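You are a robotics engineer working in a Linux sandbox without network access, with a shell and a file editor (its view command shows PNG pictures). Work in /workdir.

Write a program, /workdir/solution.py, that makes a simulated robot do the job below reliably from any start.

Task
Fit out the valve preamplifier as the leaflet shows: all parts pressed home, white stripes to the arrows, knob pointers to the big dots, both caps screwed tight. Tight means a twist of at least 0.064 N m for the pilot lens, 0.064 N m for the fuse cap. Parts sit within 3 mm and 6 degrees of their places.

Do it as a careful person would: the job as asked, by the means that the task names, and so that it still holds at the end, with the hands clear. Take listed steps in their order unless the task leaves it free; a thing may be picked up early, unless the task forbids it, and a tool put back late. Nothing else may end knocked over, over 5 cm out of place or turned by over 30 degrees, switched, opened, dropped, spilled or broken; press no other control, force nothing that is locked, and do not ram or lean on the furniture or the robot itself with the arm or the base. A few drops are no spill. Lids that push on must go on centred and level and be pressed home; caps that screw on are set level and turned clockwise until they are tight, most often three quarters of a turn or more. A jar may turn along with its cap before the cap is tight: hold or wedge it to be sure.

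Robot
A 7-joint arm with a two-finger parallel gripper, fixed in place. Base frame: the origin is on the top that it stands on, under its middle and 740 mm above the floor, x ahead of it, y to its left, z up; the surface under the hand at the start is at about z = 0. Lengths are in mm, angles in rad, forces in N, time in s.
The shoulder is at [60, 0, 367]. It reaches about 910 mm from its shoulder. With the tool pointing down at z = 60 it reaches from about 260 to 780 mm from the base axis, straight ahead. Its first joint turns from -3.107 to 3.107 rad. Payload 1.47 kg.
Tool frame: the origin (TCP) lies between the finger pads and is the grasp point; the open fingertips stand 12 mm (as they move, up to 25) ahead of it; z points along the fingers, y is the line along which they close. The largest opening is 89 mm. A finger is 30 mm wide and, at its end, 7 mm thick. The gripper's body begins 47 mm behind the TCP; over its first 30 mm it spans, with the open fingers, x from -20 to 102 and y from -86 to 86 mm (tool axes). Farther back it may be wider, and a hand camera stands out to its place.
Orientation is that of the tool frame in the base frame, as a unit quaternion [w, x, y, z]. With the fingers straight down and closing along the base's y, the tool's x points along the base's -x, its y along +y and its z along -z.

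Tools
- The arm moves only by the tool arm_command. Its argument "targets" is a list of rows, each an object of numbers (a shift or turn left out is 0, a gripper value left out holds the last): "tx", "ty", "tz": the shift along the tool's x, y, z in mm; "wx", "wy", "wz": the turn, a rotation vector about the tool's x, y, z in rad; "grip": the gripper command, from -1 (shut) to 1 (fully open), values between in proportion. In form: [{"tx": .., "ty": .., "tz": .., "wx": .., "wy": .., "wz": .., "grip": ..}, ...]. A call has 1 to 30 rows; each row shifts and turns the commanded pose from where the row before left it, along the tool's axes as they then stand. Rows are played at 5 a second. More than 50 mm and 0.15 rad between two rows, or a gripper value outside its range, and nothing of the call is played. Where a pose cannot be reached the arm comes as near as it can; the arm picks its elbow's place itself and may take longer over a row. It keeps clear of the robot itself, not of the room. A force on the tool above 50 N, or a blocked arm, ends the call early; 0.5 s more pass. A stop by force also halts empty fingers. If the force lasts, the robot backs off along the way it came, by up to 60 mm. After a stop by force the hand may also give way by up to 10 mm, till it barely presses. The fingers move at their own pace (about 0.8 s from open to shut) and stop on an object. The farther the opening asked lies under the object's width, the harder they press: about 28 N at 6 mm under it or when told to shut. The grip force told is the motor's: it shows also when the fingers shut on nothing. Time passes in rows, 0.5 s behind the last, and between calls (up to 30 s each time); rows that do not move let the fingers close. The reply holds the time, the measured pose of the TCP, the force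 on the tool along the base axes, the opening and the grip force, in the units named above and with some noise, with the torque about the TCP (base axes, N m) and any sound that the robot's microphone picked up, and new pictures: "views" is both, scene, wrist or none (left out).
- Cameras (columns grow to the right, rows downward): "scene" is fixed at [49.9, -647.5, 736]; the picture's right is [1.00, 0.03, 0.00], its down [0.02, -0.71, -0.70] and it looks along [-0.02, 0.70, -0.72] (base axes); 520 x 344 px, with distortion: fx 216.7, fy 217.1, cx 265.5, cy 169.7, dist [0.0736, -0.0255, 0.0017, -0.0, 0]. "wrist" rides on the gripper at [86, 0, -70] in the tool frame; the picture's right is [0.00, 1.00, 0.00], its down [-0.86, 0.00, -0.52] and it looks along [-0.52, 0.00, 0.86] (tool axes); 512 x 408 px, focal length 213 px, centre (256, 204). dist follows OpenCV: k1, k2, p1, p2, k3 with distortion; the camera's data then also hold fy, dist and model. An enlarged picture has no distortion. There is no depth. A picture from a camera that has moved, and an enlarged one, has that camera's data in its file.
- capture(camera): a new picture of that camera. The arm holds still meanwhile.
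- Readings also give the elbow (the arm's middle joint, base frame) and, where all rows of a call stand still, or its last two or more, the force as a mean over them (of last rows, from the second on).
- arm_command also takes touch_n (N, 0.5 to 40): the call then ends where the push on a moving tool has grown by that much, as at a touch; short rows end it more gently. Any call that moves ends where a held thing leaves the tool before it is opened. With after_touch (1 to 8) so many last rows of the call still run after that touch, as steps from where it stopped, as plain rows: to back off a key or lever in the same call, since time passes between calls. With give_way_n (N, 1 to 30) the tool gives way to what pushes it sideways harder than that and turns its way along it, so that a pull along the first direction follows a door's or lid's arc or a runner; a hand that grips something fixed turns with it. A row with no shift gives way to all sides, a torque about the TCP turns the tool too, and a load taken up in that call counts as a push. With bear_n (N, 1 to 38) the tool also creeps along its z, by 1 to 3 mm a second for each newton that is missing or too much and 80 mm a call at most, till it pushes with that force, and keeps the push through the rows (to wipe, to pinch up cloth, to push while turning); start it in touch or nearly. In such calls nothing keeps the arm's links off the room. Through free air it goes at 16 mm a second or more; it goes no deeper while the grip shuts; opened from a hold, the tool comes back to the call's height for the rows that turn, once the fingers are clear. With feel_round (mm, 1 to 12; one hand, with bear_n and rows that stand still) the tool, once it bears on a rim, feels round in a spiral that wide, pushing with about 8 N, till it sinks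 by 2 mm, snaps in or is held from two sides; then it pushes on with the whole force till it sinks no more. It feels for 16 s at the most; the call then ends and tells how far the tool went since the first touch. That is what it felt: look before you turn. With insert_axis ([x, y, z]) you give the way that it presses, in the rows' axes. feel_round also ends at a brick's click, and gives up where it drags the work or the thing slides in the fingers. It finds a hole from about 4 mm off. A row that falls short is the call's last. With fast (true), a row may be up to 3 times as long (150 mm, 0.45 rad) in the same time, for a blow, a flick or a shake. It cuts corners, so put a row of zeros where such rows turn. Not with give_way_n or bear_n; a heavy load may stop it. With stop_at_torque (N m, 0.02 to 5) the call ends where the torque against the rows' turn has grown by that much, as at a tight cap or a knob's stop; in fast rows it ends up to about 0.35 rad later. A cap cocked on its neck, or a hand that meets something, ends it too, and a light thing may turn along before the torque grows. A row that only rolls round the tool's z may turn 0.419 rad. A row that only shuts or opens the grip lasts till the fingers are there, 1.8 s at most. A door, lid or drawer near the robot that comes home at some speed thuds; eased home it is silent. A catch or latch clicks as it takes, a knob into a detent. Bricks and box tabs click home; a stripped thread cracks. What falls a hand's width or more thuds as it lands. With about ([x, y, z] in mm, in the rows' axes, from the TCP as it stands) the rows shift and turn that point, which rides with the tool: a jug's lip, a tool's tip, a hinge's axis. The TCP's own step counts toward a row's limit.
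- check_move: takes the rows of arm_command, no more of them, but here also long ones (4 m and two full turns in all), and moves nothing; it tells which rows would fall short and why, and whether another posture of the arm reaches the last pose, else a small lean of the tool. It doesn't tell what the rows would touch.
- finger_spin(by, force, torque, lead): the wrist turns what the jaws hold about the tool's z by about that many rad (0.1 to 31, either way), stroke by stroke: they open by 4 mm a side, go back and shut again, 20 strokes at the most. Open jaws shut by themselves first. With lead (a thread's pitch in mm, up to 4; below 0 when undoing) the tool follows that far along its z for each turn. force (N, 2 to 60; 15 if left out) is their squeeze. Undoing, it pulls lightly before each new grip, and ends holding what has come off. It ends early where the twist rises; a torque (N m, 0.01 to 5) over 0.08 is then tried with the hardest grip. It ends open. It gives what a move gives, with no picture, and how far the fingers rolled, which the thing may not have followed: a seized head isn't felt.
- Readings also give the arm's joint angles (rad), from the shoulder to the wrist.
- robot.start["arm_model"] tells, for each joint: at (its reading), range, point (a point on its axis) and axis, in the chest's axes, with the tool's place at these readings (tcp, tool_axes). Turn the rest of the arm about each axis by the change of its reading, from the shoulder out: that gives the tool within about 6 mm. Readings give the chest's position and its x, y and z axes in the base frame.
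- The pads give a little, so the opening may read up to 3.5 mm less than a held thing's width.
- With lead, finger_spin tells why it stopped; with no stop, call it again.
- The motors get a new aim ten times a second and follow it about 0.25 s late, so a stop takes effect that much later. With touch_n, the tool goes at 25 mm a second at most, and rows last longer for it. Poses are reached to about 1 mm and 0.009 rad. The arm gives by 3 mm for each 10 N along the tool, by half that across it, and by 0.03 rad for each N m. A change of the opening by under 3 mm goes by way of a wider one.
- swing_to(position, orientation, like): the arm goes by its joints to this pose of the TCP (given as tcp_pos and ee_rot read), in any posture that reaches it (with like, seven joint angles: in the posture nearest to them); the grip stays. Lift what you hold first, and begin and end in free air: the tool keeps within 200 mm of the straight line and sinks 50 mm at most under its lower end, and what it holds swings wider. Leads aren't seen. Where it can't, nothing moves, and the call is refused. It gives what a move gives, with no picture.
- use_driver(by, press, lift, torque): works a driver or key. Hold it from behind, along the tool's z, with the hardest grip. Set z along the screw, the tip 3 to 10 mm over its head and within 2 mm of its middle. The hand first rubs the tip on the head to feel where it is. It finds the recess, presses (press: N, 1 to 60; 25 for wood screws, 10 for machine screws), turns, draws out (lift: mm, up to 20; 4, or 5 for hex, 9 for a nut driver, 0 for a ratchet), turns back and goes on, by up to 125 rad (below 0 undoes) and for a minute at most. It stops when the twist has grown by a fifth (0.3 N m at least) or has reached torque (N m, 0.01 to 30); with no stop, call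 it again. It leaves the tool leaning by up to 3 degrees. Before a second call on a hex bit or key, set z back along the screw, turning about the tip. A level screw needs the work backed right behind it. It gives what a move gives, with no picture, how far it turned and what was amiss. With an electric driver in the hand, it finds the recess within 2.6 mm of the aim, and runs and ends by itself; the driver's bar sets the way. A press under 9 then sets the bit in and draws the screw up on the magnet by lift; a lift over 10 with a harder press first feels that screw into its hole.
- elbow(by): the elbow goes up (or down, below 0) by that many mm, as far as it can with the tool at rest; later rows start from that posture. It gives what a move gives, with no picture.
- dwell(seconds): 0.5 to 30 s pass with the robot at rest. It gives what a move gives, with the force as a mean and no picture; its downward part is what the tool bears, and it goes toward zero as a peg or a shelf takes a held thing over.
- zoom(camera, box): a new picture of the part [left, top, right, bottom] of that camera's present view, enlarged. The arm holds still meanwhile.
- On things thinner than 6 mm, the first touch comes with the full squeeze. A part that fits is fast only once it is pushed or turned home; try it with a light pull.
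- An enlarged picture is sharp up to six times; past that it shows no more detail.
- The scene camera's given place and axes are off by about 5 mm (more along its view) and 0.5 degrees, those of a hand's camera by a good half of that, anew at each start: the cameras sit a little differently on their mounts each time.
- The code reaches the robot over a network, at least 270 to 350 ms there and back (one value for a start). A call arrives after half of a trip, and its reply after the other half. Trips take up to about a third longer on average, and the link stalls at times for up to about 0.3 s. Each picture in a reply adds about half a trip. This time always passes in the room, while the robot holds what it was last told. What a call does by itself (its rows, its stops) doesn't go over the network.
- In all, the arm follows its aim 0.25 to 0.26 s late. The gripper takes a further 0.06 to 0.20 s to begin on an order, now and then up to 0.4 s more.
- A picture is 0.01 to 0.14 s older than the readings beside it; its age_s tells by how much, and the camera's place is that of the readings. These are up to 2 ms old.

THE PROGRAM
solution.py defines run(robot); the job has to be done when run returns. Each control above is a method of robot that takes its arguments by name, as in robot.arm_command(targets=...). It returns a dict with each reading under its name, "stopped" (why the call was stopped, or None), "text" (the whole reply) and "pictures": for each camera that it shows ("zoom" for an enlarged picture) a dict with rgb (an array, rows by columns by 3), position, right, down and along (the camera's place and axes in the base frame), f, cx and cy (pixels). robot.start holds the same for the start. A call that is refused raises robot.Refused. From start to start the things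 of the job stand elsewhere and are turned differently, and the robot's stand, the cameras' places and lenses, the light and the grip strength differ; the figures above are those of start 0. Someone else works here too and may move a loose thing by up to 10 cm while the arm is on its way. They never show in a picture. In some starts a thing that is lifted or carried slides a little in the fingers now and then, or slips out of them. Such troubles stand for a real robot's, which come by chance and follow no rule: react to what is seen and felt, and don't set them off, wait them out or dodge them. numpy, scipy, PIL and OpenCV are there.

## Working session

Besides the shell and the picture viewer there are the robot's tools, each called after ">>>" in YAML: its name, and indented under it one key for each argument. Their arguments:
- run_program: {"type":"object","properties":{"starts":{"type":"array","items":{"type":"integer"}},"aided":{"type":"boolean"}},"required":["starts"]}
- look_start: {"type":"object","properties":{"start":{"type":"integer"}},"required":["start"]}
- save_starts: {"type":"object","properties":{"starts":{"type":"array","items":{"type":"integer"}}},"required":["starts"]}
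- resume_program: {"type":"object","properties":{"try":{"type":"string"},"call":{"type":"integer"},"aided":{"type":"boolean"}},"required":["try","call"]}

Start 0 reads:
t: 0.0
tcp_pos: [472.4, -220.5, 363.0]
ee_rot: [0.0, 0.0, 1.0, 0.0]
ft_force: [0.1, -0.3, -0.8]
moment: [-0.01, -0.01, -0.03]
width: 88.5
grip_force: 0.2
joint angles: [-0.525, -0.028, 0.035, 1.969, 0.002, 1.201, 2.649]
elbow: [101.3, -21.1, 658.7]
chest position: [-0.1, -0.1, 366.9]
chest axes: [[1.0, -0.0002, 0.0], [0.0002, 1.0, 0.0], [0.0, 0.0, 1.0]]
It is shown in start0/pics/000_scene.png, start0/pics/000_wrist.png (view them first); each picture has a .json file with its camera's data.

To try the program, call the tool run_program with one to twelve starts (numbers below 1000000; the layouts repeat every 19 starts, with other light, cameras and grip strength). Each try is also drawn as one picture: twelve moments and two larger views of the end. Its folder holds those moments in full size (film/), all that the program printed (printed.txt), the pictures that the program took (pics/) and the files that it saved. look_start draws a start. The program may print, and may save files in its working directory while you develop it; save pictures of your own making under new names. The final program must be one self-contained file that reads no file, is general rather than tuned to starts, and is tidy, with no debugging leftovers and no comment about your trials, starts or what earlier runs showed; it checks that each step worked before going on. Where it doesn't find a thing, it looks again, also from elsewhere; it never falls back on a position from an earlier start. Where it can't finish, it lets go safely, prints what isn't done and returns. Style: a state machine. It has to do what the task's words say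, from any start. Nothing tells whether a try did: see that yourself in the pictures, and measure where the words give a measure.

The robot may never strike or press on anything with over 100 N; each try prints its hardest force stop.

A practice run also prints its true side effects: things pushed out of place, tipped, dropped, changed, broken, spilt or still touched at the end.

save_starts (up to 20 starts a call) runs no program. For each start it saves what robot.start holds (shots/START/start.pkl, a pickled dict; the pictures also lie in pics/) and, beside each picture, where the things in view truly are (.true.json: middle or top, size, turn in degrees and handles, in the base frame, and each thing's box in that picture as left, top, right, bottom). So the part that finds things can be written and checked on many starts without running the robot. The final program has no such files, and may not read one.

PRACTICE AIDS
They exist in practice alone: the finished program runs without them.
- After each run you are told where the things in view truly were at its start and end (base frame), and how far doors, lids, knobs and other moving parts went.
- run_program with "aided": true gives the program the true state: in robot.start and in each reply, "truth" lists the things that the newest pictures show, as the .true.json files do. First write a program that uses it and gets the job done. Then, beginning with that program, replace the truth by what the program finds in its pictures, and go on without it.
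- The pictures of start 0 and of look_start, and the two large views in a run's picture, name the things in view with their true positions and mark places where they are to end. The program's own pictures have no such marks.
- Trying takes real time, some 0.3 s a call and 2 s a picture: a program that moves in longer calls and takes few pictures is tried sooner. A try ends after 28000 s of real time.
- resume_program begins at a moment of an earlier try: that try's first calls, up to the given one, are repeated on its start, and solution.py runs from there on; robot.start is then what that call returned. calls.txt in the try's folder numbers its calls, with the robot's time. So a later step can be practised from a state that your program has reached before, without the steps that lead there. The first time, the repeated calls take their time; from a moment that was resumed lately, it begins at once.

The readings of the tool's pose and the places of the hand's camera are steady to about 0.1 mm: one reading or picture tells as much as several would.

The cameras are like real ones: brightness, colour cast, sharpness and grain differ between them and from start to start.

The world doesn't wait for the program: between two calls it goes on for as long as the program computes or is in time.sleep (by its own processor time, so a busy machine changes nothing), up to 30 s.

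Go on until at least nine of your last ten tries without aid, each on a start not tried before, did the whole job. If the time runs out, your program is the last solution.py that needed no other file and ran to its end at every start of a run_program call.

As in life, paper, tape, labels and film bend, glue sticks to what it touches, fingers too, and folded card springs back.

```bash
cd /workdir; ls -laR . | head -50; cat start0/pics/*.json; nproc; free -g; python3 -V; python3 -c "import cv2, scipy, numpy; print(cv2.__version__, scipy.__version__, numpy.__version__)"; pip list 2>/dev/null
```

```text
.:
total 16
drwxr-xr-x  4 agent agent 4096 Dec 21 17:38 .
drwxr-xr-x 22 root  root  4096 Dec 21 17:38 ..
drwxr-xr-x  2 agent agent 4096 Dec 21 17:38 pics
drwxr-xr-x  3 agent agent 4096 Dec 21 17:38 start0

./pics:
total 8
drwxr-xr-x 2 agent agent 4096 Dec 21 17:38 .
drwxr-xr-x 4 agent agent 4096 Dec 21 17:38 ..

./start0:
total 12
drwxr-xr-x 3 agent agent 4096 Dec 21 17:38 .
drwxr-xr-x 4 agent agent 4096 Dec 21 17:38 ..
drwxr-xr-x 2 agent agent 4096 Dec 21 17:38 pics

./start0/pics:
total 556
drwxr-xr-x 2 agent agent   4096 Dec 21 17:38 .
drwxr-xr-x 3 agent agent   4096 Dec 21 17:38 ..
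-rw-r--r-- 1 agent agent    269 Jan  1  1970 000_scene.json
-rw-r--r-- 1 agent agent 254818 Jan  1  1970 000_scene.png
-rw-r--r-- 1 agent agent    194 Jan  1  1970 000_wrist.json
-rw-r--r-- 1 agent agent 290901 Jan  1  1970 000_wrist.png
{"position": [49.9, -647.5, 736.0], "right": [0.9994, 0.0346, 0.0], "down": [0.0248, -0.7147, -0.699], "along": [-0.0242, 0.6986, -0.7151], "f": 216.7, "cx": 265.5, "cy": 169.7, "fy": 217.1, "dist": [0.0736, -0.0255, 0.0017, -0.0, 0], "model": "radial", "age_s": 0.068}{"position": [386.1, -220.8, 433.3], "right": [0.0018, 1.0, -0.0012], "down": [0.8561, -0.0009, 0.5168], "along": [0.5168, -0.002, -0.8561], "f": 213.1, "cx": 256.0, "cy": 204.0, "age_s": 0.043}2
               total        used        free      shared  buff/cache   available
Mem:               3           0           3           0           0           3
Swap:              0           0           0
Python 3.13.15
4.12.0 1.16.1 2.3.5
```

View /workdir/start0/pics/000_scene.png

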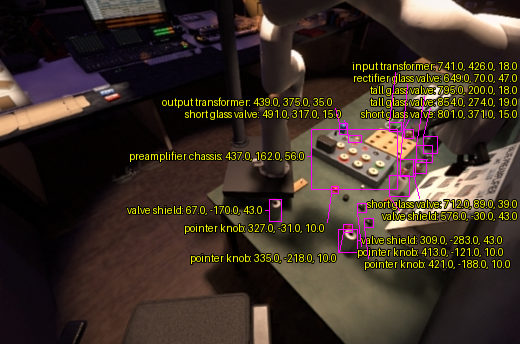

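View /workdir/start0/pics/000_wrist.png

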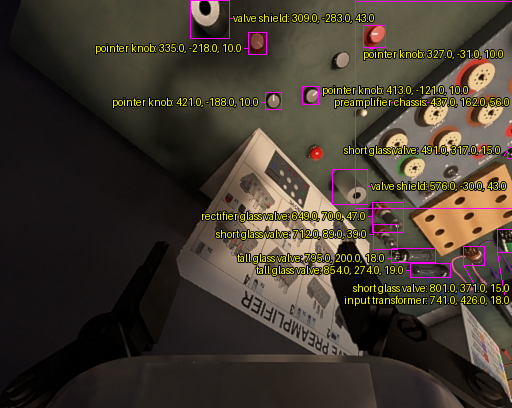

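>>> save_starts:
  starts: [0,1,2,3,4,5,6,7,8,9,10,11,12,13,14,15,16,17,18]

```text
shots/0: start.pkl, pics/000_scene.true.json, pics/000_wrist.true.json
shots/1: start.pkl, pics/000_scene.true.json, pics/000_wrist.true.json
shots/2: start.pkl, pics/000_scene.true.json, pics/000_wrist.true.json
shots/3: start.pkl, pics/000_scene.true.json, pics/000_wrist.true.json
shots/4: start.pkl, pics/000_scene.true.json, pics/000_wrist.true.json
shots/5: start.pkl, pics/000_scene.true.json, pics/000_wrist.true.json
shots/6: start.pkl, pics/000_scene.true.json, pics/000_wrist.true.json
shots/7: start.pkl, pics/000_scene.true.json, pics/000_wrist.true.json
shots/8: start.pkl, pics/000_scene.true.json, pics/000_wrist.true.json
shots/9: start.pkl, pics/000_scene.true.json, pics/000_wrist.true.json
shots/10: start.pkl, pics/000_scene.true.json, pics/000_wrist.true.json
shots/11: start.pkl, pics/000_scene.true.json, pics/000_wrist.true.json
shots/12: start.pkl, pics/000_scene.true.json, pics/000_wrist.true.json
shots/13: start.pkl, pics/000_scene.true.json, pics/000_wrist.true.json
shots/14: start.pkl, pics/000_scene.true.json, pics/000_wrist.true.json
shots/15: start.pkl, pics/000_scene.true.json, pics/000_wrist.true.json
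shots/16: start.pkl, pics/000_scene.true.json, pics/000_wrist.true.json
shots/17: start.pkl, pics/000_scene.true.json, pics/000_wrist.true.json
shots/18: start.pkl, pics/000_scene.true.json, pics/000_wrist.true.json
```

```bash
cd /workdir; ls -R shots/0; cat shots/0/pics/000_scene.true.json; echo; cat shots/0/pics/000_wrist.true.json; python3 -c "
import pickle
d=pickle.load(open('shots/0/start.pkl','rb'))
for k,v in d.items():
    if k=='pictures':
        for c,p in v.items(): print(c,{a:(b if a!='rgb' else b.shape) for a,b in p.items()})
    else: print(k,v)
"
```

```text
shots/0:
pics
start.pkl

shots/0/pics:
000_scene.json
000_scene.png
000_scene.true.json
000_wrist.json
000_wrist.png
000_wrist.true.json
{"time_s": 0.0, "things": [{"name": "preamplifier chassis", "centre": [437.0, 162.0, 56.0], "size": [330.0, 200.0, 111.0], "yaw": 137.0, "tilt": 0, "foot_top_z": [0.0, 111.0], "box": [311, 129, 397, 189]}, {"name": "short glass valve", "centre": [801.0, 371.0, 15.0], "size": [32.0, 32.0, 77.0], "yaw": -37.0, "tilt": 93, "foot_top_z": [-8.0, 39.0], "box": [404, 129, 413, 138]}, {"name": "short glass valve", "centre": [491.0, 317.0, 15.0], "size": [32.0, 32.0, 77.0], "yaw": 47.0, "tilt": 93, "foot_top_z": [-5.0, 36.0], "box": [348, 135, 361, 142]}, {"name": "short glass valve", "centre": [712.0, 89.0, 39.0], "size": [32.0, 32.0, 77.0], "yaw": 74.0, "tilt": 0, "foot_top_z": [0.0, 77.0], "box": [413, 159, 426, 173]}, {"name": "tall glass valve", "centre": [854.0, 274.0, 19.0], "size": [37.0, 37.0, 106.0], "yaw": 178.0, "tilt": 90, "foot_top_z": [-6.0, 43.0], "box": [423, 136, 437, 153]}, {"name": "tall glass valve", "centre": [795.0, 200.0, 18.0], "size": [37.0, 37.0, 106.0], "yaw": 0.0, "tilt": 90, "foot_top_z": [-8.0, 44.0], "box": [416, 145, 432, 162]}, {"name": "rectifier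 glass valve", "centre": [649.0, 70.0, 47.0], "size": [32.0, 32.0, 93.0], "yaw": -49.0, "tilt": 0, "foot_top_z": [0.0, 93.0], "box": [400, 159, 415, 176]}, {"name": "input transformer", "centre": [741.0, 426.0, 18.0], "size": [35.0, 35.0, 70.0], "yaw": -50.0, "tilt": 90, "foot_top_z": [-6.0, 41.0], "box": [389, 122, 401, 131]}, {"name": "output transformer", "centre": [439.0, 375.0, 35.0], "size": [35.0, 35.0, 70.0], "yaw": 67.0, "tilt": 0, "foot_top_z": [0.0, 70.0], "box": [339, 123, 347, 134]}, {"name": "valve shield", "centre": [576.0, -30.0, 43.0], "size": [40.0, 39.0, 86.0], "yaw": -89.0, "tilt": 0, "foot_top_z": [0.0, 86.0], "box": [389, 175, 409, 196]}, {"name": "valve shield", "centre": [309.0, -283.0, 43.0], "size": [40.0, 39.0, 86.0], "yaw": -78.0, "tilt": 0, "foot_top_z": [0.0, 86.0], "box": [338, 229, 357, 252]}, {"name": "valve shield", "centre": [67.0, -170.0, 43.0], "size": [40.0, 39.0, 86.0], "yaw": -156.0, "tilt": 0, "foot_top_z": [0.0, 86.0], "box": [269, 199, 281, 221]}, {"name": "pointer knob", "centre": [413.0, -121.0, 10.0], "size": [29.0, 29.0, 20.0], "yaw": 43.0, "tilt": 0, "foot_top_z": [0.0, 20.0], "box": [357, 203, 366, 212]}, {"name": "pointer knob", "centre": [327.0, -31.0, 10.0], "size": [29.0, 29.0, 20.0], "yaw": 176.0, "tilt": 0, "foot_top_z": [0.0, 20.0], "box": [331, 186, 338, 193]}, {"name": "pointer knob", "centre": [335.0, -218.0, 10.0], "size": [29.0, 29.0, 20.0], "yaw": -42.0, "tilt": 0, "foot_top_z": [0.0, 20.0], "box": [343, 224, 352, 232]}, {"name": "pointer knob", "centre": [421.0, -188.0, 10.0], "size": [29.0, 29.0, 20.0], "yaw": 96.0, "tilt": 0, "foot_top_z": [0.0, 20.0], "box": [364, 218, 373, 227]}]}
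{"time_s": 0.0, "things": [{"name": "preamplifier chassis", "centre": [437.0, 162.0, 56.0], "size": [330.0, 200.0, 111.0], "yaw": 137.0, "tilt": 0, "foot_top_z": [0.0, 111.0], "box": [355, 1, 512, 208]}, {"name": "short glass valve", "centre": [801.0, 371.0, 15.0], "size": [32.0, 32.0, 77.0], "yaw": -37.0, "tilt": 93, "foot_top_z": [-8.0, 39.0], "box": [463, 246, 484, 265]}, {"name": "short glass valve", "centre": [491.0, 317.0, 15.0], "size": [32.0, 32.0, 77.0], "yaw": 47.0, "tilt": 93, "foot_top_z": [-5.0, 36.0], "box": [507, 147, 512, 158]}, {"name": "short glass valve", "centre": [712.0, 89.0, 39.0], "size": [32.0, 32.0, 77.0], "yaw": 74.0, "tilt": 0, "foot_top_z": [0.0, 77.0], "box": [373, 224, 397, 249]}, {"name": "tall glass valve", "centre": [854.0, 274.0, 19.0], "size": [37.0, 37.0, 106.0], "yaw": 178.0, "tilt": 90, "foot_top_z": [-6.0, 43.0], "box": [410, 263, 450, 277]}, {"name": "tall glass valve", "centre": [795.0, 200.0, 18.0], "size": [37.0, 37.0, 106.0], "yaw": 0.0, "tilt": 90, "foot_top_z": [-8.0, 44.0], "box": [391, 248, 435, 262]}, {"name": "rectifier glass valve", "centre": [649.0, 70.0, 47.0], "size": [32.0, 32.0, 93.0], "yaw": -49.0, "tilt": 0, "foot_top_z": [0.0, 93.0], "box": [372, 202, 403, 232]}, {"name": "input transformer", "centre": [741.0, 426.0, 18.0], "size": [35.0, 35.0, 70.0], "yaw": -50.0, "tilt": 90, "foot_top_z": [-6.0, 41.0], "box": [497, 229, 512, 252]}, {"name": "output transformer", "centre": [439.0, 375.0, 35.0], "size": [35.0, 35.0, 70.0], "yaw": 67.0, "tilt": 0, "foot_top_z": [0.0, 70.0]}, {"name": "valve shield", "centre": [576.0, -30.0, 43.0], "size": [40.0, 39.0, 86.0], "yaw": -89.0, "tilt": 0, "foot_top_z": [0.0, 86.0], "box": [332, 169, 367, 204]}, {"name": "valve shield", "centre": [309.0, -283.0, 43.0], "size": [40.0, 39.0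, 86.0], "yaw": -78.0, "tilt": 0, "foot_top_z": [0.0, 86.0], "box": [190, 0, 229, 38]}, {"name": "valve shield", "centre": [67.0, -170.0, 43.0], "size": [40.0, 39.0, 86.0], "yaw": -156.0, "tilt": 0, "foot_top_z": [0.0, 86.0]}, {"name": "pointer knob", "centre": [413.0, -121.0, 10.0], "size": [29.0, 29.0, 20.0], "yaw": 43.0, "tilt": 0, "foot_top_z": [0.0, 20.0], "box": [302, 86, 318, 104]}, {"name": "pointer knob", "centre": [327.0, -31.0, 10.0], "size": [29.0, 29.0, 20.0], "yaw": 176.0, "tilt": 0, "foot_top_z": [0.0, 20.0], "box": [363, 25, 385, 47]}, {"name": "pointer knob", "centre": [335.0, -218.0, 10.0], "size": [29.0, 29.0, 20.0], "yaw": -42.0, "tilt": 0, "foot_top_z": [0.0, 20.0], "box": [248, 32, 266, 54]}, {"name": "pointer knob", "centre": [421.0, -188.0, 10.0], "size": [29.0, 29.0, 20.0], "yaw": 96.0, "tilt": 0, "foot_top_z": [0.0, 20.0], "box": [265, 92, 281, 109]}]}stopped None
text t: 0.0
tcp_pos: [472.4, -220.5, 363.0]
ee_rot: [0.0, 0.0, 1.0, 0.0]
ft_force: [0.1, -0.3, -0.8]
moment: [-0.01, -0.01, -0.03]
width: 88.5
grip_force: 0.2
joint angles: [-0.525, -0.028, 0.035, 1.969, 0.002, 1.201, 2.649]
elbow: [101.3, -21.1, 658.7]
chest position: [-0.1, -0.1, 366.9]
chest axes: [[1.0, -0.0002, 0.0], [0.0002, 1.0, 0.0], [0.0, 0.0, 1.0]]
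t 0.0
tcp_pos [472.4, -220.5, 363.0]
ee_rot [0.0, 0.0, 1.0, 0.0]
ft_force [0.1, -0.3, -0.8]
moment [-0.01, -0.01, -0.03]
width 88.5
grip_force 0.2
joint angles [-0.525, -0.028, 0.035, 1.969, 0.002, 1.201, 2.649]
elbow [101.3, -21.1, 658.7]
chest position [-0.1, -0.1, 366.9]
chest axes [[1.0, -0.0002, 0.0], [0.0002, 1.0, 0.0], [0.0, 0.0, 1.0]]
scene {'position': array([  49.9, -647.5,  736. ]), 'right': array([0.9994, 0.0346, 0.    ]), 'down': array([ 0.0248, -0.7147, -0.699 ]), 'along': array([-0.0242,  0.6986, -0.7151]), 'f': 216.7, 'cx': 265.5, 'cy': 169.7, 'fy': 217.1, 'dist': array([ 0.0736, -0.0255,  0.0017, -0.    ,  0.    ]), 'model': 'radial', 'age_s': 0.068, 'rgb': (344, 520, 3)}
wrist {'position': array([ 386.1, -220.8,  433.3]), 'right': array([ 0.0018,  1.    , -0.0012]), 'down': array([ 0.8561, -0.0009,  0.5168]), 'along': array([ 0.5168, -0.002 , -0.8561]), 'f': 213.1, 'cx': 256.0, 'cy': 204.0, 'age_s': 0.043, 'rgb': (408, 512, 3)}
arm_model {'at': [-0.52604, -0.02793, 0.03456, 1.96838, 0.00105, 1.20114, 2.64993], 'range': [[-3.05433, 3.05433], [-2.02458, 2.05949], [-3.05433, 3.05433], [-0.05236, 3.15905], [-3.05433, 3.05433], [-1.65806, 3.10669], [-3.05433, 3.05433]], 'point': [[60.0, 0.0, 0.0], [60.0, 0.0, 0.0], [52.9, 4.1, 292.9], [99.2, -20.7, 294.4], [405.4, -184.6, 242.9], [405.4, -184.6, 242.9], [472.4, -220.5, 145.9]], 'axis': [[0.0, 0.0, 1.0], [0.5021, 0.8648, 0.0], [-0.0242, 0.014, 0.9996], [0.4719, 0.8816, -0.001], [0.8219, -0.4404, -0.3613], [0.4723, 0.8815, 0.0], [-0.0001, 0.0, -1.0]], 'slides': [False, False, False, False, False, False, False], 'tcp': [472.4, -220.5, -3.9], 'tool_axes': [[-1.0, 0.0002, 0.0001], [0.0002, 1.0, 0.0], [-0.0001, 0.0, -1.0]]}
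```

```bash
cd /workdir; mkdir -p tmp; cat > tmp/sheet.py <<'E'
import cv2, numpy as np, pickle, json
for cam in ['scene','wrist']:
    ims=[]
    for s in range(19):
        d=pickle.load(open(f'shots/{s}/start.pkl','rb'))
        im=d['pictures'][cam]['rgb'][:,:,::-1].copy()
        cv2.putText(im,str(s),(5,20),0,0.7,(0,255,255),2)
        ims.append(im)
    print(set(i.shape for i in ims))
    ims.append(ims[0]*0)
    h,w=ims[0].shape[:2]
    ims=[cv2.resize(i,(w,h)) for i in ims]
    for k in range(2):
        sub=ims[k*10:k*10+10]+[ims[0]*0]*2
        cv2.imwrite(f'tmp/{cam}{k}.png',np.vstack([np.hstack(sub[i*4:i*4+4]) for i in range(3)]))
for s in range(19):
    d=pickle.load(open(f'shots/{s}/start.pkl','rb'))
    print(s,d['tcp_pos'],d['chest position'],d['pictures']['scene']['position'],d['pictures']['scene']['f'],d['pictures']['wrist']['f'])
    T={}
    for c in ['scene','wrist']:
        for t in json.load(open(f'shots/{s}/pics/000_{c}.true.json'))['things']:
            T[(t['name'],tuple(t['centre']))]=t
    for t in T.values(): print('   ',t['name'],t['centre'],t['size'],t['yaw'],t['tilt'])
E
python3 tmp/sheet.py
```

```text
{(344, 520, 3)}
{(408, 512, 3)}
0 [472.4, -220.5, 363.0] [-0.1, -0.1, 366.9] [  49.9 -647.5  736. ] 216.7 213.1
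    preamplifier chassis [437.0, 162.0, 56.0] [330.0, 200.0, 111.0] 137.0 0
    short glass valve [801.0, 371.0, 15.0] [32.0, 32.0, 77.0] -37.0 93
    short glass valve [491.0, 317.0, 15.0] [32.0, 32.0, 77.0] 47.0 93
    short glass valve [712.0, 89.0, 39.0] [32.0, 32.0, 77.0] 74.0 0
    tall glass valve [854.0, 274.0, 19.0] [37.0, 37.0, 106.0] 178.0 90
    tall glass valve [795.0, 200.0, 18.0] [37.0, 37.0, 106.0] 0.0 90
    rectifier glass valve [649.0, 70.0, 47.0] [32.0, 32.0, 93.0] -49.0 0
    input transformer [741.0, 426.0, 18.0] [35.0, 35.0, 70.0] -50.0 90
    output transformer [439.0, 375.0, 35.0] [35.0, 35.0, 70.0] 67.0 0
    valve shield [576.0, -30.0, 43.0] [40.0, 39.0, 86.0] -89.0 0
    valve shield [309.0, -283.0, 43.0] [40.0, 39.0, 86.0] -78.0 0
    valve shield [67.0, -170.0, 43.0] [40.0, 39.0, 86.0] -156.0 0
    pointer knob [413.0, -121.0, 10.0] [29.0, 29.0, 20.0] 43.0 0
    pointer knob [327.0, -31.0, 10.0] [29.0, 29.0, 20.0] 176.0 0
    pointer knob [335.0, -218.0, 10.0] [29.0, 29.0, 20.0] -42.0 0
    pointer knob [421.0, -188.0, 10.0] [29.0, 29.0, 20.0] 96.0 0
1 [385.3, 133.9, 375.3] [-0.1, 0.1, 366.9] [399.9 499.  734.8] 187.8 213.1
    preamplifier chassis [275.0, 390.0, 56.0] [330.0, 200.0, 111.0] -90.0 0
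    short glass valve [135.0, 799.0, 39.0] [32.0, 32.0, 77.0] -99.0 0
    short glass valve [79.0, 652.0, 39.0] [32.0, 32.0, 77.0] -76.0 0
    short glass valve [434.0, 677.0, 39.0] [32.0, 32.0, 77.0] 20.0 0
    tall glass valve [90.0, 556.0, 19.0] [37.0, 37.0, 106.0] -13.0 90
    tall glass valve [111.0, 483.0, 19.0] [37.0, 37.0, 106.0] 116.0 90
    rectifier glass valve [401.0, 600.0, 47.0] [32.0, 32.0, 93.0] -83.0 0
    input transformer [259.0, 604.0, 41.0] [35.0, 35.0, 70.0] -61.0 0
    output transformer [101.0, 360.0, 35.0] [35.0, 35.0, 70.0] -119.0 0
    valve shield [429.0, 371.0, 43.0] [40.0, 39.0, 86.0] -111.0 0
    valve shield [231.0, 118.0, 43.0] [40.0, 39.0, 86.0] -34.0 0
    valve shield [318.0, 173.0, 43.0] [40.0, 39.0, 86.0] 156.0 0
    pointer knob [307.0, 88.0, 10.0] [29.0, 29.0, 20.0] -135.0 0
    pointer knob [411.0, -47.0, 10.0] [29.0, 29.0, 20.0] 77.0 0
    pointer knob [432.0, 165.0, 10.0] [29.0, 29.0, 20.0] -25.0 0
    pointer knob [280.0, -67.0, 10.0] [29.0, 29.0, 20.0] 97.0 0
2 [412.6, 338.9, 342.7] [0.4, 0.1, 367.0] [ 51.4 500.  735.4] 252.7 213.1
    preamplifier chassis [255.0, 355.0, 56.0] [330.0, 200.0, 111.0] -92.0 0
    cartridge fuse [259.0, 93.0, 16.0] [6.0, 6.0, 32.0] 53.0 0
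    short glass valve [151.0, 684.0, 39.0] [32.0, 32.0, 77.0] -158.0 0
    short glass valve [441.0, 584.0, 39.0] [32.0, 32.0, 77.0] -23.0 0
    short glass valve [102.0, 485.0, 39.0] [32.0, 32.0, 77.0] 177.0 0
    tall glass valve [447.0, 499.0, 19.0] [37.0, 37.0, 106.0] -176.0 90
    tall glass valve [112.0, 587.0, 19.0] [37.0, 37.0, 106.0] -46.0 90
    rectifier glass valve [-1.0, 579.0, 47.0] [32.0, 32.0, 93.0] 149.0 0
    input transformer [485.0, 654.0, 35.0] [35.0, 35.0, 70.0] -73.0 0
    output transformer [470.0, 719.0, 35.0] [35.0, 35.0, 70.0] -148.0 0
    valve shield [422.0, 395.0, 43.0] [40.0, 39.0, 86.0] -165.0 0
    valve shield [389.0, 14.0, 43.0] [40.0, 39.0, 86.0] -49.0 0
    valve shield [524.0, 9.0, 43.0] [40.0, 39.0, 86.0] 132.0 0
    pointer knob [326.0, -69.0, 10.0] [29.0, 29.0, 20.0] 81.0 0
    pointer knob [46.0, 383.0, 10.0] [29.0, 29.0, 20.0] -14.0 0
    pointer knob [345.0, 148.0, 10.0] [29.0, 29.0, 20.0] 49.0 0
3 [424.4, -243.9, 359.0] [-0.1, 0.0, 366.8] [399.9 497.1 736.5] 208.9 213.1
    preamplifier chassis [488.0, -177.0, 56.0] [330.0, 200.0, 111.0] 180.0 0
    cartridge fuse [274.0, 33.0, 16.0] [6.0, 6.0, 32.0] -7.0 0
    short glass valve [802.0, 8.0, 39.0] [32.0, 32.0, 77.0] -166.0 0
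    short glass valve [692.0, 94.0, 39.0] [32.0, 32.0, 77.0] 151.0 0
    short glass valve [830.0, -249.0, 45.0] [32.0, 32.0, 77.0] -17.0 0
    tall glass valve [806.0, -339.0, 19.0] [37.0, 37.0, 106.0] 100.0 90
    tall glass valve [502.0, -334.0, 19.0] [37.0, 37.0, 106.0] 67.0 90
    rectifier glass valve [877.0, -42.0, 47.0] [32.0, 32.0, 93.0] -114.0 0
    input transformer [611.0, -337.0, 35.0] [35.0, 35.0, 70.0] 133.0 0
    output transformer [621.0, 75.0, 35.0] [35.0, 35.0, 70.0] -109.0 0
    valve shield [222.0, -235.0, 43.0] [40.0, 39.0, 86.0] -164.0 0
    valve shield [358.0, -334.0, 43.0] [40.0, 39.0, 86.0] -142.0 0
    valve shield [228.0, -465.0, 43.0] [40.0, 39.0, 86.0] -89.0 0
    pointer knob [165.0, -77.0, 10.0] [29.0, 29.0, 20.0] 57.0 0
    pointer knob [359.0, -23.0, 10.0] [29.0, 29.0, 20.0] 63.0 0
    pointer knob [493.0, 49.0, 10.0] [29.0, 29.0, 20.0] -137.0 0
4 [389.2, 131.6, 355.2] [0.1, -0.1, 367.1] [ 398.5 -647.4  576.6] 237.1 213.1
    preamplifier chassis [275.0, 390.0, 56.0] [330.0, 200.0, 111.0] -90.0 0
    cartridge fuse [213.0, 176.0, 16.0] [6.0, 6.0, 32.0] 79.0 0
    short glass valve [109.0, 572.0, 39.0] [32.0, 32.0, 77.0] -89.0 0
    short glass valve [258.0, 757.0, 45.0] [32.0, 32.0, 77.0] -45.0 0
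    short glass valve [59.0, 657.0, 39.0] [32.0, 32.0, 77.0] -163.0 0
    tall glass valve [442.0, 711.0, 19.0] [37.0, 37.0, 106.0] 43.0 90
    tall glass valve [413.0, 482.0, 19.0] [37.0, 37.0, 106.0] -155.0 90
    rectifier glass valve [428.0, 550.0, 47.0] [32.0, 32.0, 93.0] -57.0 0
    input transformer [24.0, 773.0, 35.0] [35.0, 35.0, 70.0] -6.0 0
    output transformer [99.0, 358.0, 35.0] [35.0, 35.0, 70.0] -178.0 0
    valve shield [290.0, 104.0, 43.0] [40.0, 39.0, 86.0] -137.0 0
    valve shield [362.0, 142.0, 43.0] [40.0, 39.0, 86.0] -13.0 0
    valve shield [431.0, 192.0, 43.0] [40.0, 39.0, 86.0] 138.0 0
    pointer knob [301.0, 22.0, 10.0] [29.0, 29.0, 20.0] -68.0 0
    pointer knob [493.0, 129.0, 10.0] [29.0, 29.0, 20.0] 159.0 0
    pointer knob [430.0, 304.0, 10.0] [29.0, 29.0, 20.0] 121.0 0
5 [242.1, -313.0, 321.2] [-0.1, -0.0, 367.0] [ 400.1 -498.4  575.4] 231.4 213.1
    preamplifier chassis [390.0, -275.0, 56.0] [330.0, 200.0, 111.0] 180.0 0
    cartridge fuse [218.0, -63.0, 16.0] [6.0, 6.0, 32.0] -2.0 0
    short glass valve [791.0, -371.0, 39.0] [32.0, 32.0, 77.0] 142.0 0
    short glass valve [464.0, -116.0, 39.0] [32.0, 32.0, 77.0] -165.0 0
    short glass valve [580.0, -95.0, 39.0] [32.0, 32.0, 77.0] -106.0 0
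    tall glass valve [636.0, -484.0, 18.0] [37.0, 37.0, 106.0] 33.0 90
    tall glass valve [429.0, -449.0, 19.0] [37.0, 37.0, 106.0] 83.0 90
    rectifier glass valve [726.0, -490.0, 16.0] [32.0, 32.0, 93.0] -108.0 90
    input transformer [383.0, -88.0, 35.0] [35.0, 35.0, 70.0] -14.0 0
    output transformer [572.0, -24.0, 35.0] [35.0, 35.0, 70.0] -155.0 0
    valve shield [97.0, -516.0, 43.0] [40.0, 39.0, 86.0] -69.0 0
    valve shield [108.0, -380.0, 43.0] [40.0, 39.0, 86.0] -7.0 0
    valve shield [23.0, -187.0, 43.0] [40.0, 39.0, 86.0] -125.0 0
    pointer knob [182.0, -363.0, 10.0] [29.0, 29.0, 20.0] -119.0 0
    pointer knob [318.0, -103.0, 10.0] [29.0, 29.0, 20.0] -34.0 0
    pointer knob [312.0, -445.0, 10.0] [29.0, 29.0, 20.0] 180.0 0
6 [91.1, 517.1, 311.6] [-0.1, -0.2, 367.0] [399.9 648.6 735.4] 256.0 213.1
    preamplifier chassis [208.0, 288.0, 56.0] [330.0, 200.0, 111.0] -3.0 0
    cartridge fuse [189.0, 120.0, 16.0] [6.0, 6.0, 32.0] 85.0 0
    short glass valve [128.0, 435.0, 39.0] [32.0, 32.0, 77.0] 152.0 0
    short glass valve [194.0, 690.0, 39.0] [32.0, 32.0, 77.0] 56.0 0
    short glass valve [18.0, 617.0, 39.0] [32.0, 32.0, 77.0] 60.0 0
    tall glass valve [397.0, 663.0, 19.0] [37.0, 37.0, 106.0] -170.0 90
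    tall glass valve [370.0, 734.0, 20.0] [37.0, 37.0, 106.0] -36.0 84
    rectifier glass valve [275.0, 435.0, 47.0] [32.0, 32.0, 93.0] 137.0 0
    input transformer [426.0, 384.0, 35.0] [35.0, 35.0, 70.0] -68.0 0
    output transformer [105.0, 548.0, 35.0] [35.0, 35.0, 70.0] 132.0 0
    valve shield [389.0, 77.0, 43.0] [40.0, 39.0, 86.0] -140.0 0
    valve shield [422.0, 148.0, 43.0] [40.0, 39.0, 86.0] 156.0 0
    valve shield [258.0, 126.0, 43.0] [40.0, 39.0, 86.0] -26.0 0
    pointer knob [429.0, 291.0, 10.0] [29.0, 29.0, 20.0] -84.0 0
    pointer knob [399.0, -55.0, 10.0] [29.0, 29.0, 20.0] -154.0 0
    pointer knob [416.0, 220.0, 10.0] [29.0, 29.0, 20.0] -80.0 0
7 [380.4, 152.6, 323.6] [-0.0, -0.0, 367.0] [ 50.8 499.1 735.3] 192.9 213.1
    preamplifier chassis [286.0, 336.0, 56.0] [330.0, 200.0, 111.0] -90.0 0
    short glass valve [72.0, 464.0, 39.0] [32.0, 32.0, 77.0] 61.0 0
    short glass valve [42.0, 660.0, 39.0] [32.0, 32.0, 77.0] 107.0 0
    short glass valve [127.0, 542.0, 39.0] [32.0, 32.0, 77.0] 134.0 0
    tall glass valve [284.0, 753.0, 18.0] [37.0, 37.0, 106.0] 82.0 90
    tall glass valve [474.0, 634.0, 19.0] [37.0, 37.0, 106.0] -57.0 90
    rectifier glass valve [121.0, 314.0, 47.0] [32.0, 32.0, 93.0] -69.0 0
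    input transformer [477.0, 714.0, 35.0] [35.0, 35.0, 70.0] 55.0 0
    output transformer [62.0, 552.0, 35.0] [35.0, 35.0, 70.0] -66.0 0
    valve shield [433.0, 421.0, 43.0] [40.0, 39.0, 86.0] 63.0 0
    valve shield [401.0, -120.0, 43.0] [40.0, 39.0, 86.0] 97.0 0
    valve shield [439.0, 213.0, 43.0] [40.0, 39.0, 86.0] -77.0 0
    pointer knob [506.0, 53.0, 10.0] [29.0, 29.0, 20.0] 83.0 0
    pointer knob [429.0, -20.0, 10.0] [29.0, 29.0, 20.0] -137.0 0
    pointer knob [440.0, 144.0, 10.0] [29.0, 29.0, 20.0] 74.0 0
    pointer knob [233.0, -26.0, 10.0] [29.0, 29.0, 20.0] -104.0 0
8 [461.8, 32.1, 270.3] [-0.1, 0.1, 367.0] [  51.9 -647.8  736.6] 263.1 213.1
    preamplifier chassis [462.0, -146.0, 56.0] [330.0, 200.0, 111.0] -135.0 0
    short glass valve [445.0, 183.0, 39.0] [32.0, 32.0, 77.0] -122.0 0
    short glass valve [167.0, 209.0, 18.0] [32.0, 32.0, 77.0] 54.0 98
    short glass valve [278.0, -98.0, 39.0] [32.0, 32.0, 77.0] 118.0 0
    tall glass valve [352.0, 3.0, 19.0] [37.0, 37.0, 106.0] 100.0 90
    tall glass valve [209.0, -10.0, 19.0] [37.0, 37.0, 106.0] -171.0 90
    rectifier glass valve [249.0, -213.0, 47.0] [32.0, 32.0, 93.0] -133.0 0
    input transformer [366.0, 236.0, 35.0] [35.0, 35.0, 70.0] 129.0 0
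    output transformer [399.0, 43.0, 35.0] [35.0, 35.0, 70.0] 146.0 0
    valve shield [796.0, -231.0, 43.0] [40.0, 39.0, 86.0] 19.0 0
    valve shield [699.0, -412.0, 43.0] [40.0, 39.0, 86.0] 118.0 0
    valve shield [673.0, -146.0, 43.0] [40.0, 39.0, 86.0] -10.0 0
    pointer knob [603.0, -195.0, 10.0] [29.0, 29.0, 20.0] 124.0 0
    pointer knob [742.0, -194.0, 10.0] [29.0, 29.0, 20.0] 81.0 0
    pointer knob [722.0, -94.0, 10.0] [29.0, 29.0, 20.0] -123.0 0
    pointer knob [621.0, -267.0, 10.0] [29.0, 29.0, 20.0] -112.0 0
9 [214.2, -421.6, 359.6] [-0.0, 0.1, 366.8] [ 399.1 -498.6  575.5] 209.1 213.1
    preamplifier chassis [335.0, -208.0, 56.0] [330.0, 200.0, 111.0] 180.0 0
    cartridge fuse [61.0, -196.0, 16.0] [6.0, 6.0, 32.0] -37.0 0
    short glass valve [693.0, -393.0, 39.0] [32.0, 32.0, 77.0] 62.0 0
    short glass valve [635.0, -360.0, 39.0] [32.0, 32.0, 77.0] -106.0 0
    short glass valve [450.0, -379.0, 39.0] [32.0, 32.0, 77.0] -121.0 0
    tall glass valve [737.0, -292.0, 19.0] [37.0, 37.0, 106.0] -4.0 90
    tall glass valve [580.0, -395.0, 19.0] [37.0, 37.0, 106.0] 0.0 90
    rectifier glass valve [377.0, -371.0, 47.0] [32.0, 32.0, 93.0] 154.0 0
    input transformer [590.0, -12.0, 35.0] [35.0, 35.0, 70.0] -50.0 0
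    output transformer [484.0, -34.0, 35.0] [35.0, 35.0, 70.0] -91.0 0
    valve shield [211.0, -39.0, 43.0] [40.0, 39.0, 86.0] -79.0 0
    valve shield [197.0, -376.0, 43.0] [40.0, 39.0, 86.0] 32.0 0
    valve shield [44.0, -317.0, 43.0] [40.0, 39.0, 86.0] 83.0 0
    pointer knob [-76.0, -489.0, 10.0] [29.0, 29.0, 20.0] 153.0 0
    pointer knob [338.0, -61.0, 10.0] [29.0, 29.0, 20.0] -159.0 0
    pointer knob [64.0, -258.0, 10.0] [29.0, 29.0, 20.0] 101.0 0
10 [469.8, 253.8, 287.1] [-0.1, -0.2, 367.0] [ 219.8 -497.6  736. ] 209.0 213.1
    preamplifier chassis [386.0, 128.0, 56.0] [330.0, 200.0, 111.0] -43.0 0
    short glass valve [763.0, 120.0, 39.0] [32.0, 32.0, 77.0] -107.0 0
    short glass valve [636.0, 108.0, 39.0] [32.0, 32.0, 77.0] -110.0 0
    short glass valve [435.0, 470.0, 39.0] [32.0, 32.0, 77.0] 146.0 0
    tall glass valve [688.0, 281.0, 59.0] [37.0, 37.0, 106.0] -155.0 0
    tall glass valve [751.0, 250.0, 19.0] [37.0, 37.0, 106.0] 120.0 90
    rectifier glass valve [473.0, 364.0, 47.0] [32.0, 32.0, 93.0] -86.0 0
    input transformer [497.0, 222.0, 35.0] [35.0, 35.0, 70.0] -54.0 0
    output transformer [376.0, 411.0, 35.0] [35.0, 35.0, 70.0] 74.0 0
    valve shield [259.0, -168.0, 43.0] [40.0, 39.0, 86.0] -72.0 0
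    valve shield [283.0, -311.0, 43.0] [40.0, 39.0, 86.0] 52.0 0
    valve shield [144.0, -312.0, 43.0] [40.0, 39.0, 86.0] -179.0 0
    pointer knob [479.0, -70.0, 10.0] [29.0, 29.0, 20.0] -71.0 0
    pointer knob [414.0, -124.0, 10.0] [29.0, 29.0, 20.0] -154.0 0
    pointer knob [355.0, -75.0, 10.0] [29.0, 29.0, 20.0] -108.0 0
    pointer knob [339.0, -145.0, 10.0] [29.0, 29.0, 20.0] -47.0 0
11 [442.3, 299.2, 337.6] [0.2, 0.0, 367.2] [ 400.5 -647.3  576.3] 199.5 213.1
    preamplifier chassis [258.0, 298.0, 56.0] [330.0, 200.0, 111.0] -93.0 0
    short glass valve [-4.0, 377.0, 39.0] [32.0, 32.0, 77.0] 32.0 0
    short glass valve [88.0, 667.0, 39.0] [32.0, 32.0, 77.0] 171.0 0
    short glass valve [456.0, 649.0, 39.0] [32.0, 32.0, 77.0] 112.0 0
    tall glass valve [338.0, 635.0, 59.0] [37.0, 37.0, 106.0] -110.0 0
    tall glass valve [112.0, 514.0, 18.0] [37.0, 37.0, 106.0] -76.0 90
    rectifier glass valve [438.0, 447.0, 47.0] [32.0, 32.0, 93.0] -152.0 0
    input transformer [23.0, 599.0, 35.0] [35.0, 35.0, 70.0] -23.0 0
    output transformer [509.0, 552.0, 35.0] [35.0, 35.0, 70.0] -122.0 0
    valve shield [508.0, 14.0, 43.0] [40.0, 39.0, 86.0] 172.0 0
    valve shield [437.0, 85.0, 43.0] [40.0, 39.0, 86.0] 113.0 0
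    valve shield [373.0, -171.0, 43.0] [40.0, 39.0, 86.0] 48.0 0
    pointer knob [404.0, 228.0, 10.0] [29.0, 29.0, 20.0] 65.0 0
    pointer knob [436.0, 300.0, 10.0] [29.0, 29.0, 20.0] -116.0 0
    pointer knob [314.0, 89.0, 10.0] [29.0, 29.0, 20.0] 138.0 0
    pointer knob [455.0, -127.0, 10.0] [29.0, 29.0, 20.0] -125.0 0
12 [215.2, 361.1, 281.2] [-0.0, 0.0, 367.2] [ 399.6 -647.   736.7] 197.6 213.1
    preamplifier chassis [275.0, 190.0, 56.0] [330.0, 200.0, 111.0] -90.0 0
    short glass valve [72.0, 346.0, 39.0] [32.0, 32.0, 77.0] 28.0 0
    short glass valve [112.0, 614.0, 39.0] [32.0, 32.0, 77.0] 40.0 0
    short glass valve [420.0, 590.0, 39.0] [32.0, 32.0, 77.0] -84.0 0
    tall glass valve [194.0, 635.0, 21.0] [37.0, 37.0, 106.0] 24.0 94
    tall glass valve [150.0, 398.0, 19.0] [37.0, 37.0, 106.0] 5.0 90
    rectifier glass valve [413.0, 482.0, 47.0] [32.0, 32.0, 93.0] -63.0 0
    input transformer [431.0, 331.0, 35.0] [35.0, 35.0, 70.0] 70.0 0
    output transformer [503.0, 448.0, 35.0] [35.0, 35.0, 70.0] 148.0 0
    valve shield [322.0, -46.0, 43.0] [40.0, 39.0, 86.0] -164.0 0
    valve shield [423.0, 224.0, 43.0] [40.0, 39.0, 86.0] 71.0 0
    valve shield [379.0, -189.0, 43.0] [40.0, 39.0, 86.0] 113.0 0
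    pointer knob [414.0, 41.0, 10.0] [29.0, 29.0, 20.0] -76.0 0
    pointer knob [427.0, -40.0, 10.0] [29.0, 29.0, 20.0] -175.0 0
    pointer knob [390.0, -100.0, 10.0] [29.0, 29.0, 20.0] 94.0 0
    pointer knob [211.0, -204.0, 10.0] [29.0, 29.0, 20.0] 32.0 0
13 [220.2, 316.6, 287.2] [-0.1, 0.0, 367.0] [ 399.  -497.4  576.3] 230.8 213.1
    preamplifier chassis [275.0, 340.0, 56.0] [330.0, 200.0, 111.0] -90.0 0
    cartridge fuse [167.0, 62.0, 16.0] [6.0, 6.0, 32.0] 76.0 0
    short glass valve [415.0, 702.0, 39.0] [32.0, 32.0, 77.0] -38.0 0
    short glass valve [35.0, 378.0, 39.0] [32.0, 32.0, 77.0] -144.0 0
    short glass valve [421.0, 575.0, 39.0] [32.0, 32.0, 77.0] -105.0 0
    tall glass valve [119.0, 627.0, 18.0] [37.0, 37.0, 106.0] -104.0 90
    tall glass valve [443.0, 430.0, 19.0] [37.0, 37.0, 106.0] -178.0 90
    rectifier glass valve [123.0, 738.0, 47.0] [32.0, 32.0, 93.0] -150.0 0
    input transformer [499.0, 611.0, 35.0] [35.0, 35.0, 70.0] -34.0 0
    output transformer [191.0, 738.0, 35.0] [35.0, 35.0, 70.0] -10.0 0
    valve shield [431.0, 174.0, 43.0] [40.0, 39.0, 86.0] -144.0 0
    valve shield [270.0, -128.0, 43.0] [40.0, 39.0, 86.0] -80.0 0
    valve shield [247.0, -51.0, 43.0] [40.0, 39.0, 86.0] -145.0 0
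    pointer knob [113.0, 349.0, 10.0] [29.0, 29.0, 20.0] 98.0 0
    pointer knob [416.0, 101.0, 10.0] [29.0, 29.0, 20.0] -74.0 0
    pointer knob [331.0, -55.0, 10.0] [29.0, 29.0, 20.0] 134.0 0
14 [441.1, 301.2, 286.6] [-0.2, -0.0, 367.0] [ 398.7 -497.3  736.2] 208.5 213.1
    preamplifier chassis [275.0, 390.0, 56.0] [330.0, 200.0, 111.0] -90.0 0
    short glass valve [48.0, 720.0, 39.0] [32.0, 32.0, 77.0] 147.0 0
    short glass valve [122.0, 387.0, 39.0] [32.0, 32.0, 77.0] 45.0 0
    short glass valve [114.0, 745.0, 39.0] [32.0, 32.0, 77.0] -109.0 0
    tall glass valve [433.0, 630.0, 19.0] [37.0, 37.0, 106.0] 147.0 90
    tall glass valve [92.0, 464.0, 19.0] [37.0, 37.0, 106.0] 94.0 90
    rectifier glass valve [109.0, 617.0, 47.0] [32.0, 32.0, 93.0] -55.0 0
    input transformer [270.0, 615.0, 41.0] [35.0, 35.0, 70.0] -60.0 0
    output transformer [427.0, 342.0, 35.0] [35.0, 35.0, 70.0] 87.0 0
    valve shield [293.0, 113.0, 43.0] [40.0, 39.0, 86.0] 133.0 0
    valve shield [534.0, 50.0, 43.0] [40.0, 39.0, 86.0] 147.0 0
    valve shield [466.0, 20.0, 43.0] [40.0, 39.0, 86.0] -96.0 0
    pointer knob [282.0, 2.0, 10.0] [29.0, 29.0, 20.0] 167.0 0
    pointer knob [359.0, 37.0, 10.0] [29.0, 29.0, 20.0] 72.0 0
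    pointer knob [356.0, -55.0, 10.0] [29.0, 29.0, 20.0] 110.0 0
    pointer knob [384.0, 96.0, 10.0] [29.0, 29.0, 20.0] 50.0 0
15 [189.3, -329.2, 301.3] [-0.1, -0.0, 366.9] [ 399.3 -498.8  735.4] 256.5 213.1
    preamplifier chassis [390.0, -275.0, 56.0] [330.0, 200.0, 111.0] 180.0 0
    cartridge fuse [249.0, -114.0, 16.0] [6.0, 6.0, 32.0] -27.0 0
    short glass valve [633.0, -18.0, 39.0] [32.0, 32.0, 77.0] 127.0 0
    short glass valve [603.0, -122.0, 39.0] [32.0, 32.0, 77.0] 116.0 0
    short glass valve [371.0, -70.0, 39.0] [32.0, 32.0, 77.0] -172.0 0
    tall glass valve [695.0, -398.0, 19.0] [37.0, 37.0, 106.0] -76.0 90
    tall glass valve [448.0, -47.0, 19.0] [37.0, 37.0, 106.0] 126.0 90
    rectifier glass valve [702.0, -489.0, 47.0] [32.0, 32.0, 93.0] -75.0 0
    input transformer [760.0, -122.0, 35.0] [35.0, 35.0, 70.0] -139.0 0
    output transformer [594.0, -426.0, 18.0] [35.0, 35.0, 70.0] -3.0 90
    valve shield [-17.0, -386.0, 43.0] [40.0, 39.0, 86.0] -177.0 0
    valve shield [59.0, -461.0, 43.0] [40.0, 39.0, 86.0] 101.0 0
    valve shield [65.0, -206.0, 43.0] [40.0, 39.0, 86.0] -118.0 0
    pointer knob [-14.0, -454.0, 10.0] [29.0, 29.0, 20.0] -142.0 0
    pointer knob [186.0, -364.0, 10.0] [29.0, 29.0, 20.0] -161.0 0
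    pointer knob [151.0, -482.0, 10.0] [29.0, 29.0, 20.0] 98.0 0
16 [413.3, -208.5, 355.6] [-0.2, 0.0, 367.0] [  52.9 -649.2  576.8] 184.7 213.1
    preamplifier chassis [470.0, 81.0, 56.0] [330.0, 200.0, 111.0] -135.0 0
    short glass valve [423.0, 412.0, 39.0] [32.0, 32.0, 77.0] -105.0 0
    short glass valve [641.0, 490.0, 39.0] [32.0, 32.0, 77.0] -80.0 0
    short glass valve [423.0, 273.0, 39.0] [32.0, 32.0, 77.0] 31.0 0
    tall glass valve [739.0, 180.0, 19.0] [37.0, 37.0, 106.0] -34.0 90
    tall glass valve [611.0, 6.0, 19.0] [37.0, 37.0, 106.0] -6.0 90
    rectifier glass valve [401.0, 341.0, 47.0] [32.0, 32.0, 93.0] -91.0 0
    input transformer [864.0, 186.0, 35.0] [35.0, 35.0, 70.0] 156.0 0
    output transformer [702.0, 413.0, 35.0] [35.0, 35.0, 70.0] 122.0 0
    valve shield [315.0, -385.0, 43.0] [40.0, 39.0, 86.0] 123.0 0
    valve shield [359.0, -150.0, 43.0] [40.0, 39.0, 86.0] -129.0 0
    valve shield [134.0, -170.0, 43.0] [40.0, 39.0, 86.0] -48.0 0
    pointer knob [370.0, 247.0, 10.0] [29.0, 29.0, 20.0] 152.0 0
    pointer knob [262.0, -170.0, 10.0] [29.0, 29.0, 20.0] 47.0 0
    pointer knob [452.0, -271.0, 10.0] [29.0, 29.0, 20.0] 83.0 0
    pointer knob [200.0, -137.0, 10.0] [29.0, 29.0, 20.0] 108.0 0
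17 [419.6, 207.0, 318.7] [0.0, 0.2, 367.0] [ 51.3 498.8 575.6] 183.5 213.1
    preamplifier chassis [138.0, 377.0, 56.0] [330.0, 200.0, 111.0] 13.0 0
    short glass valve [403.0, 704.0, 39.0] [32.0, 32.0, 77.0] 67.0 0
    short glass valve [77.0, 561.0, 39.0] [32.0, 32.0, 77.0] -102.0 0
    short glass valve [341.0, 567.0, 24.0] [32.0, 32.0, 77.0] -160.0 68
    tall glass valve [445.0, 469.0, 19.0] [37.0, 37.0, 106.0] -150.0 90
    tall glass valve [267.0, 560.0, 18.0] [37.0, 37.0, 106.0] -90.0 90
    rectifier glass valve [483.0, 681.0, 47.0] [32.0, 32.0, 93.0] 107.0 0
    input transformer [404.0, 609.0, 35.0] [35.0, 35.0, 70.0] -11.0 0
    output transformer [367.0, 479.0, 35.0] [35.0, 35.0, 70.0] 102.0 0
    valve shield [434.0, 257.0, 43.0] [40.0, 39.0, 86.0] -56.0 0
    valve shield [384.0, 130.0, 43.0] [40.0, 39.0, 86.0] -144.0 0
    valve shield [275.0, 72.0, 43.0] [40.0, 39.0, 86.0] -143.0 0
    pointer knob [360.0, -25.0, 10.0] [29.0, 29.0, 20.0] 173.0 0
    pointer knob [288.0, -20.0, 10.0] [29.0, 29.0, 20.0] -51.0 0
    pointer knob [469.0, 121.0, 10.0] [29.0, 29.0, 20.0] 135.0 0
    pointer knob [532.0, 90.0, 10.0] [29.0, 29.0, 20.0] -8.0 0
18 [448.0, 116.2, 299.9] [0.1, 0.4, 366.9] [ 221.8 -498.9  735.7] 210.3 213.1
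    preamplifier chassis [415.0, 163.0, 56.0] [330.0, 200.0, 111.0] -44.0 0
    short glass valve [800.0, 306.0, 19.0] [32.0, 32.0, 77.0] -48.0 100
    short glass valve [538.0, 356.0, 39.0] [32.0, 32.0, 77.0] 13.0 0
    short glass valve [676.0, 373.0, 39.0] [32.0, 32.0, 77.0] 26.0 0
    tall glass valve [726.0, 141.0, 19.0] [37.0, 37.0, 106.0] -61.0 90
    tall glass valve [639.0, 160.0, 59.0] [37.0, 37.0, 106.0] -95.0 0
    rectifier glass valve [804.0, 195.0, 16.0] [32.0, 32.0, 93.0] 45.0 90
    input transformer [479.0, 397.0, 35.0] [35.0, 35.0, 70.0] -31.0 0
    output transformer [585.0, 299.0, 41.0] [35.0, 35.0, 70.0] -150.0 0
    valve shield [326.0, 8.0, 43.0] [40.0, 39.0, 86.0] 136.0 0
    valve shield [177.0, -249.0, 43.0] [40.0, 39.0, 86.0] 139.0 0
    valve shield [194.0, -108.0, 43.0] [40.0, 39.0, 86.0] -58.0 0
    pointer knob [351.0, -47.0, 10.0] [29.0, 29.0, 20.0] 172.0 0
    pointer knob [283.0, -149.0, 10.0] [29.0, 29.0, 20.0] -43.0 0
    pointer knob [531.0, -42.0, 10.0] [29.0, 29.0, 20.0] 177.0 0
    pointer knob [293.0, -216.0, 10.0] [29.0, 29.0, 20.0] 141.0 0
```

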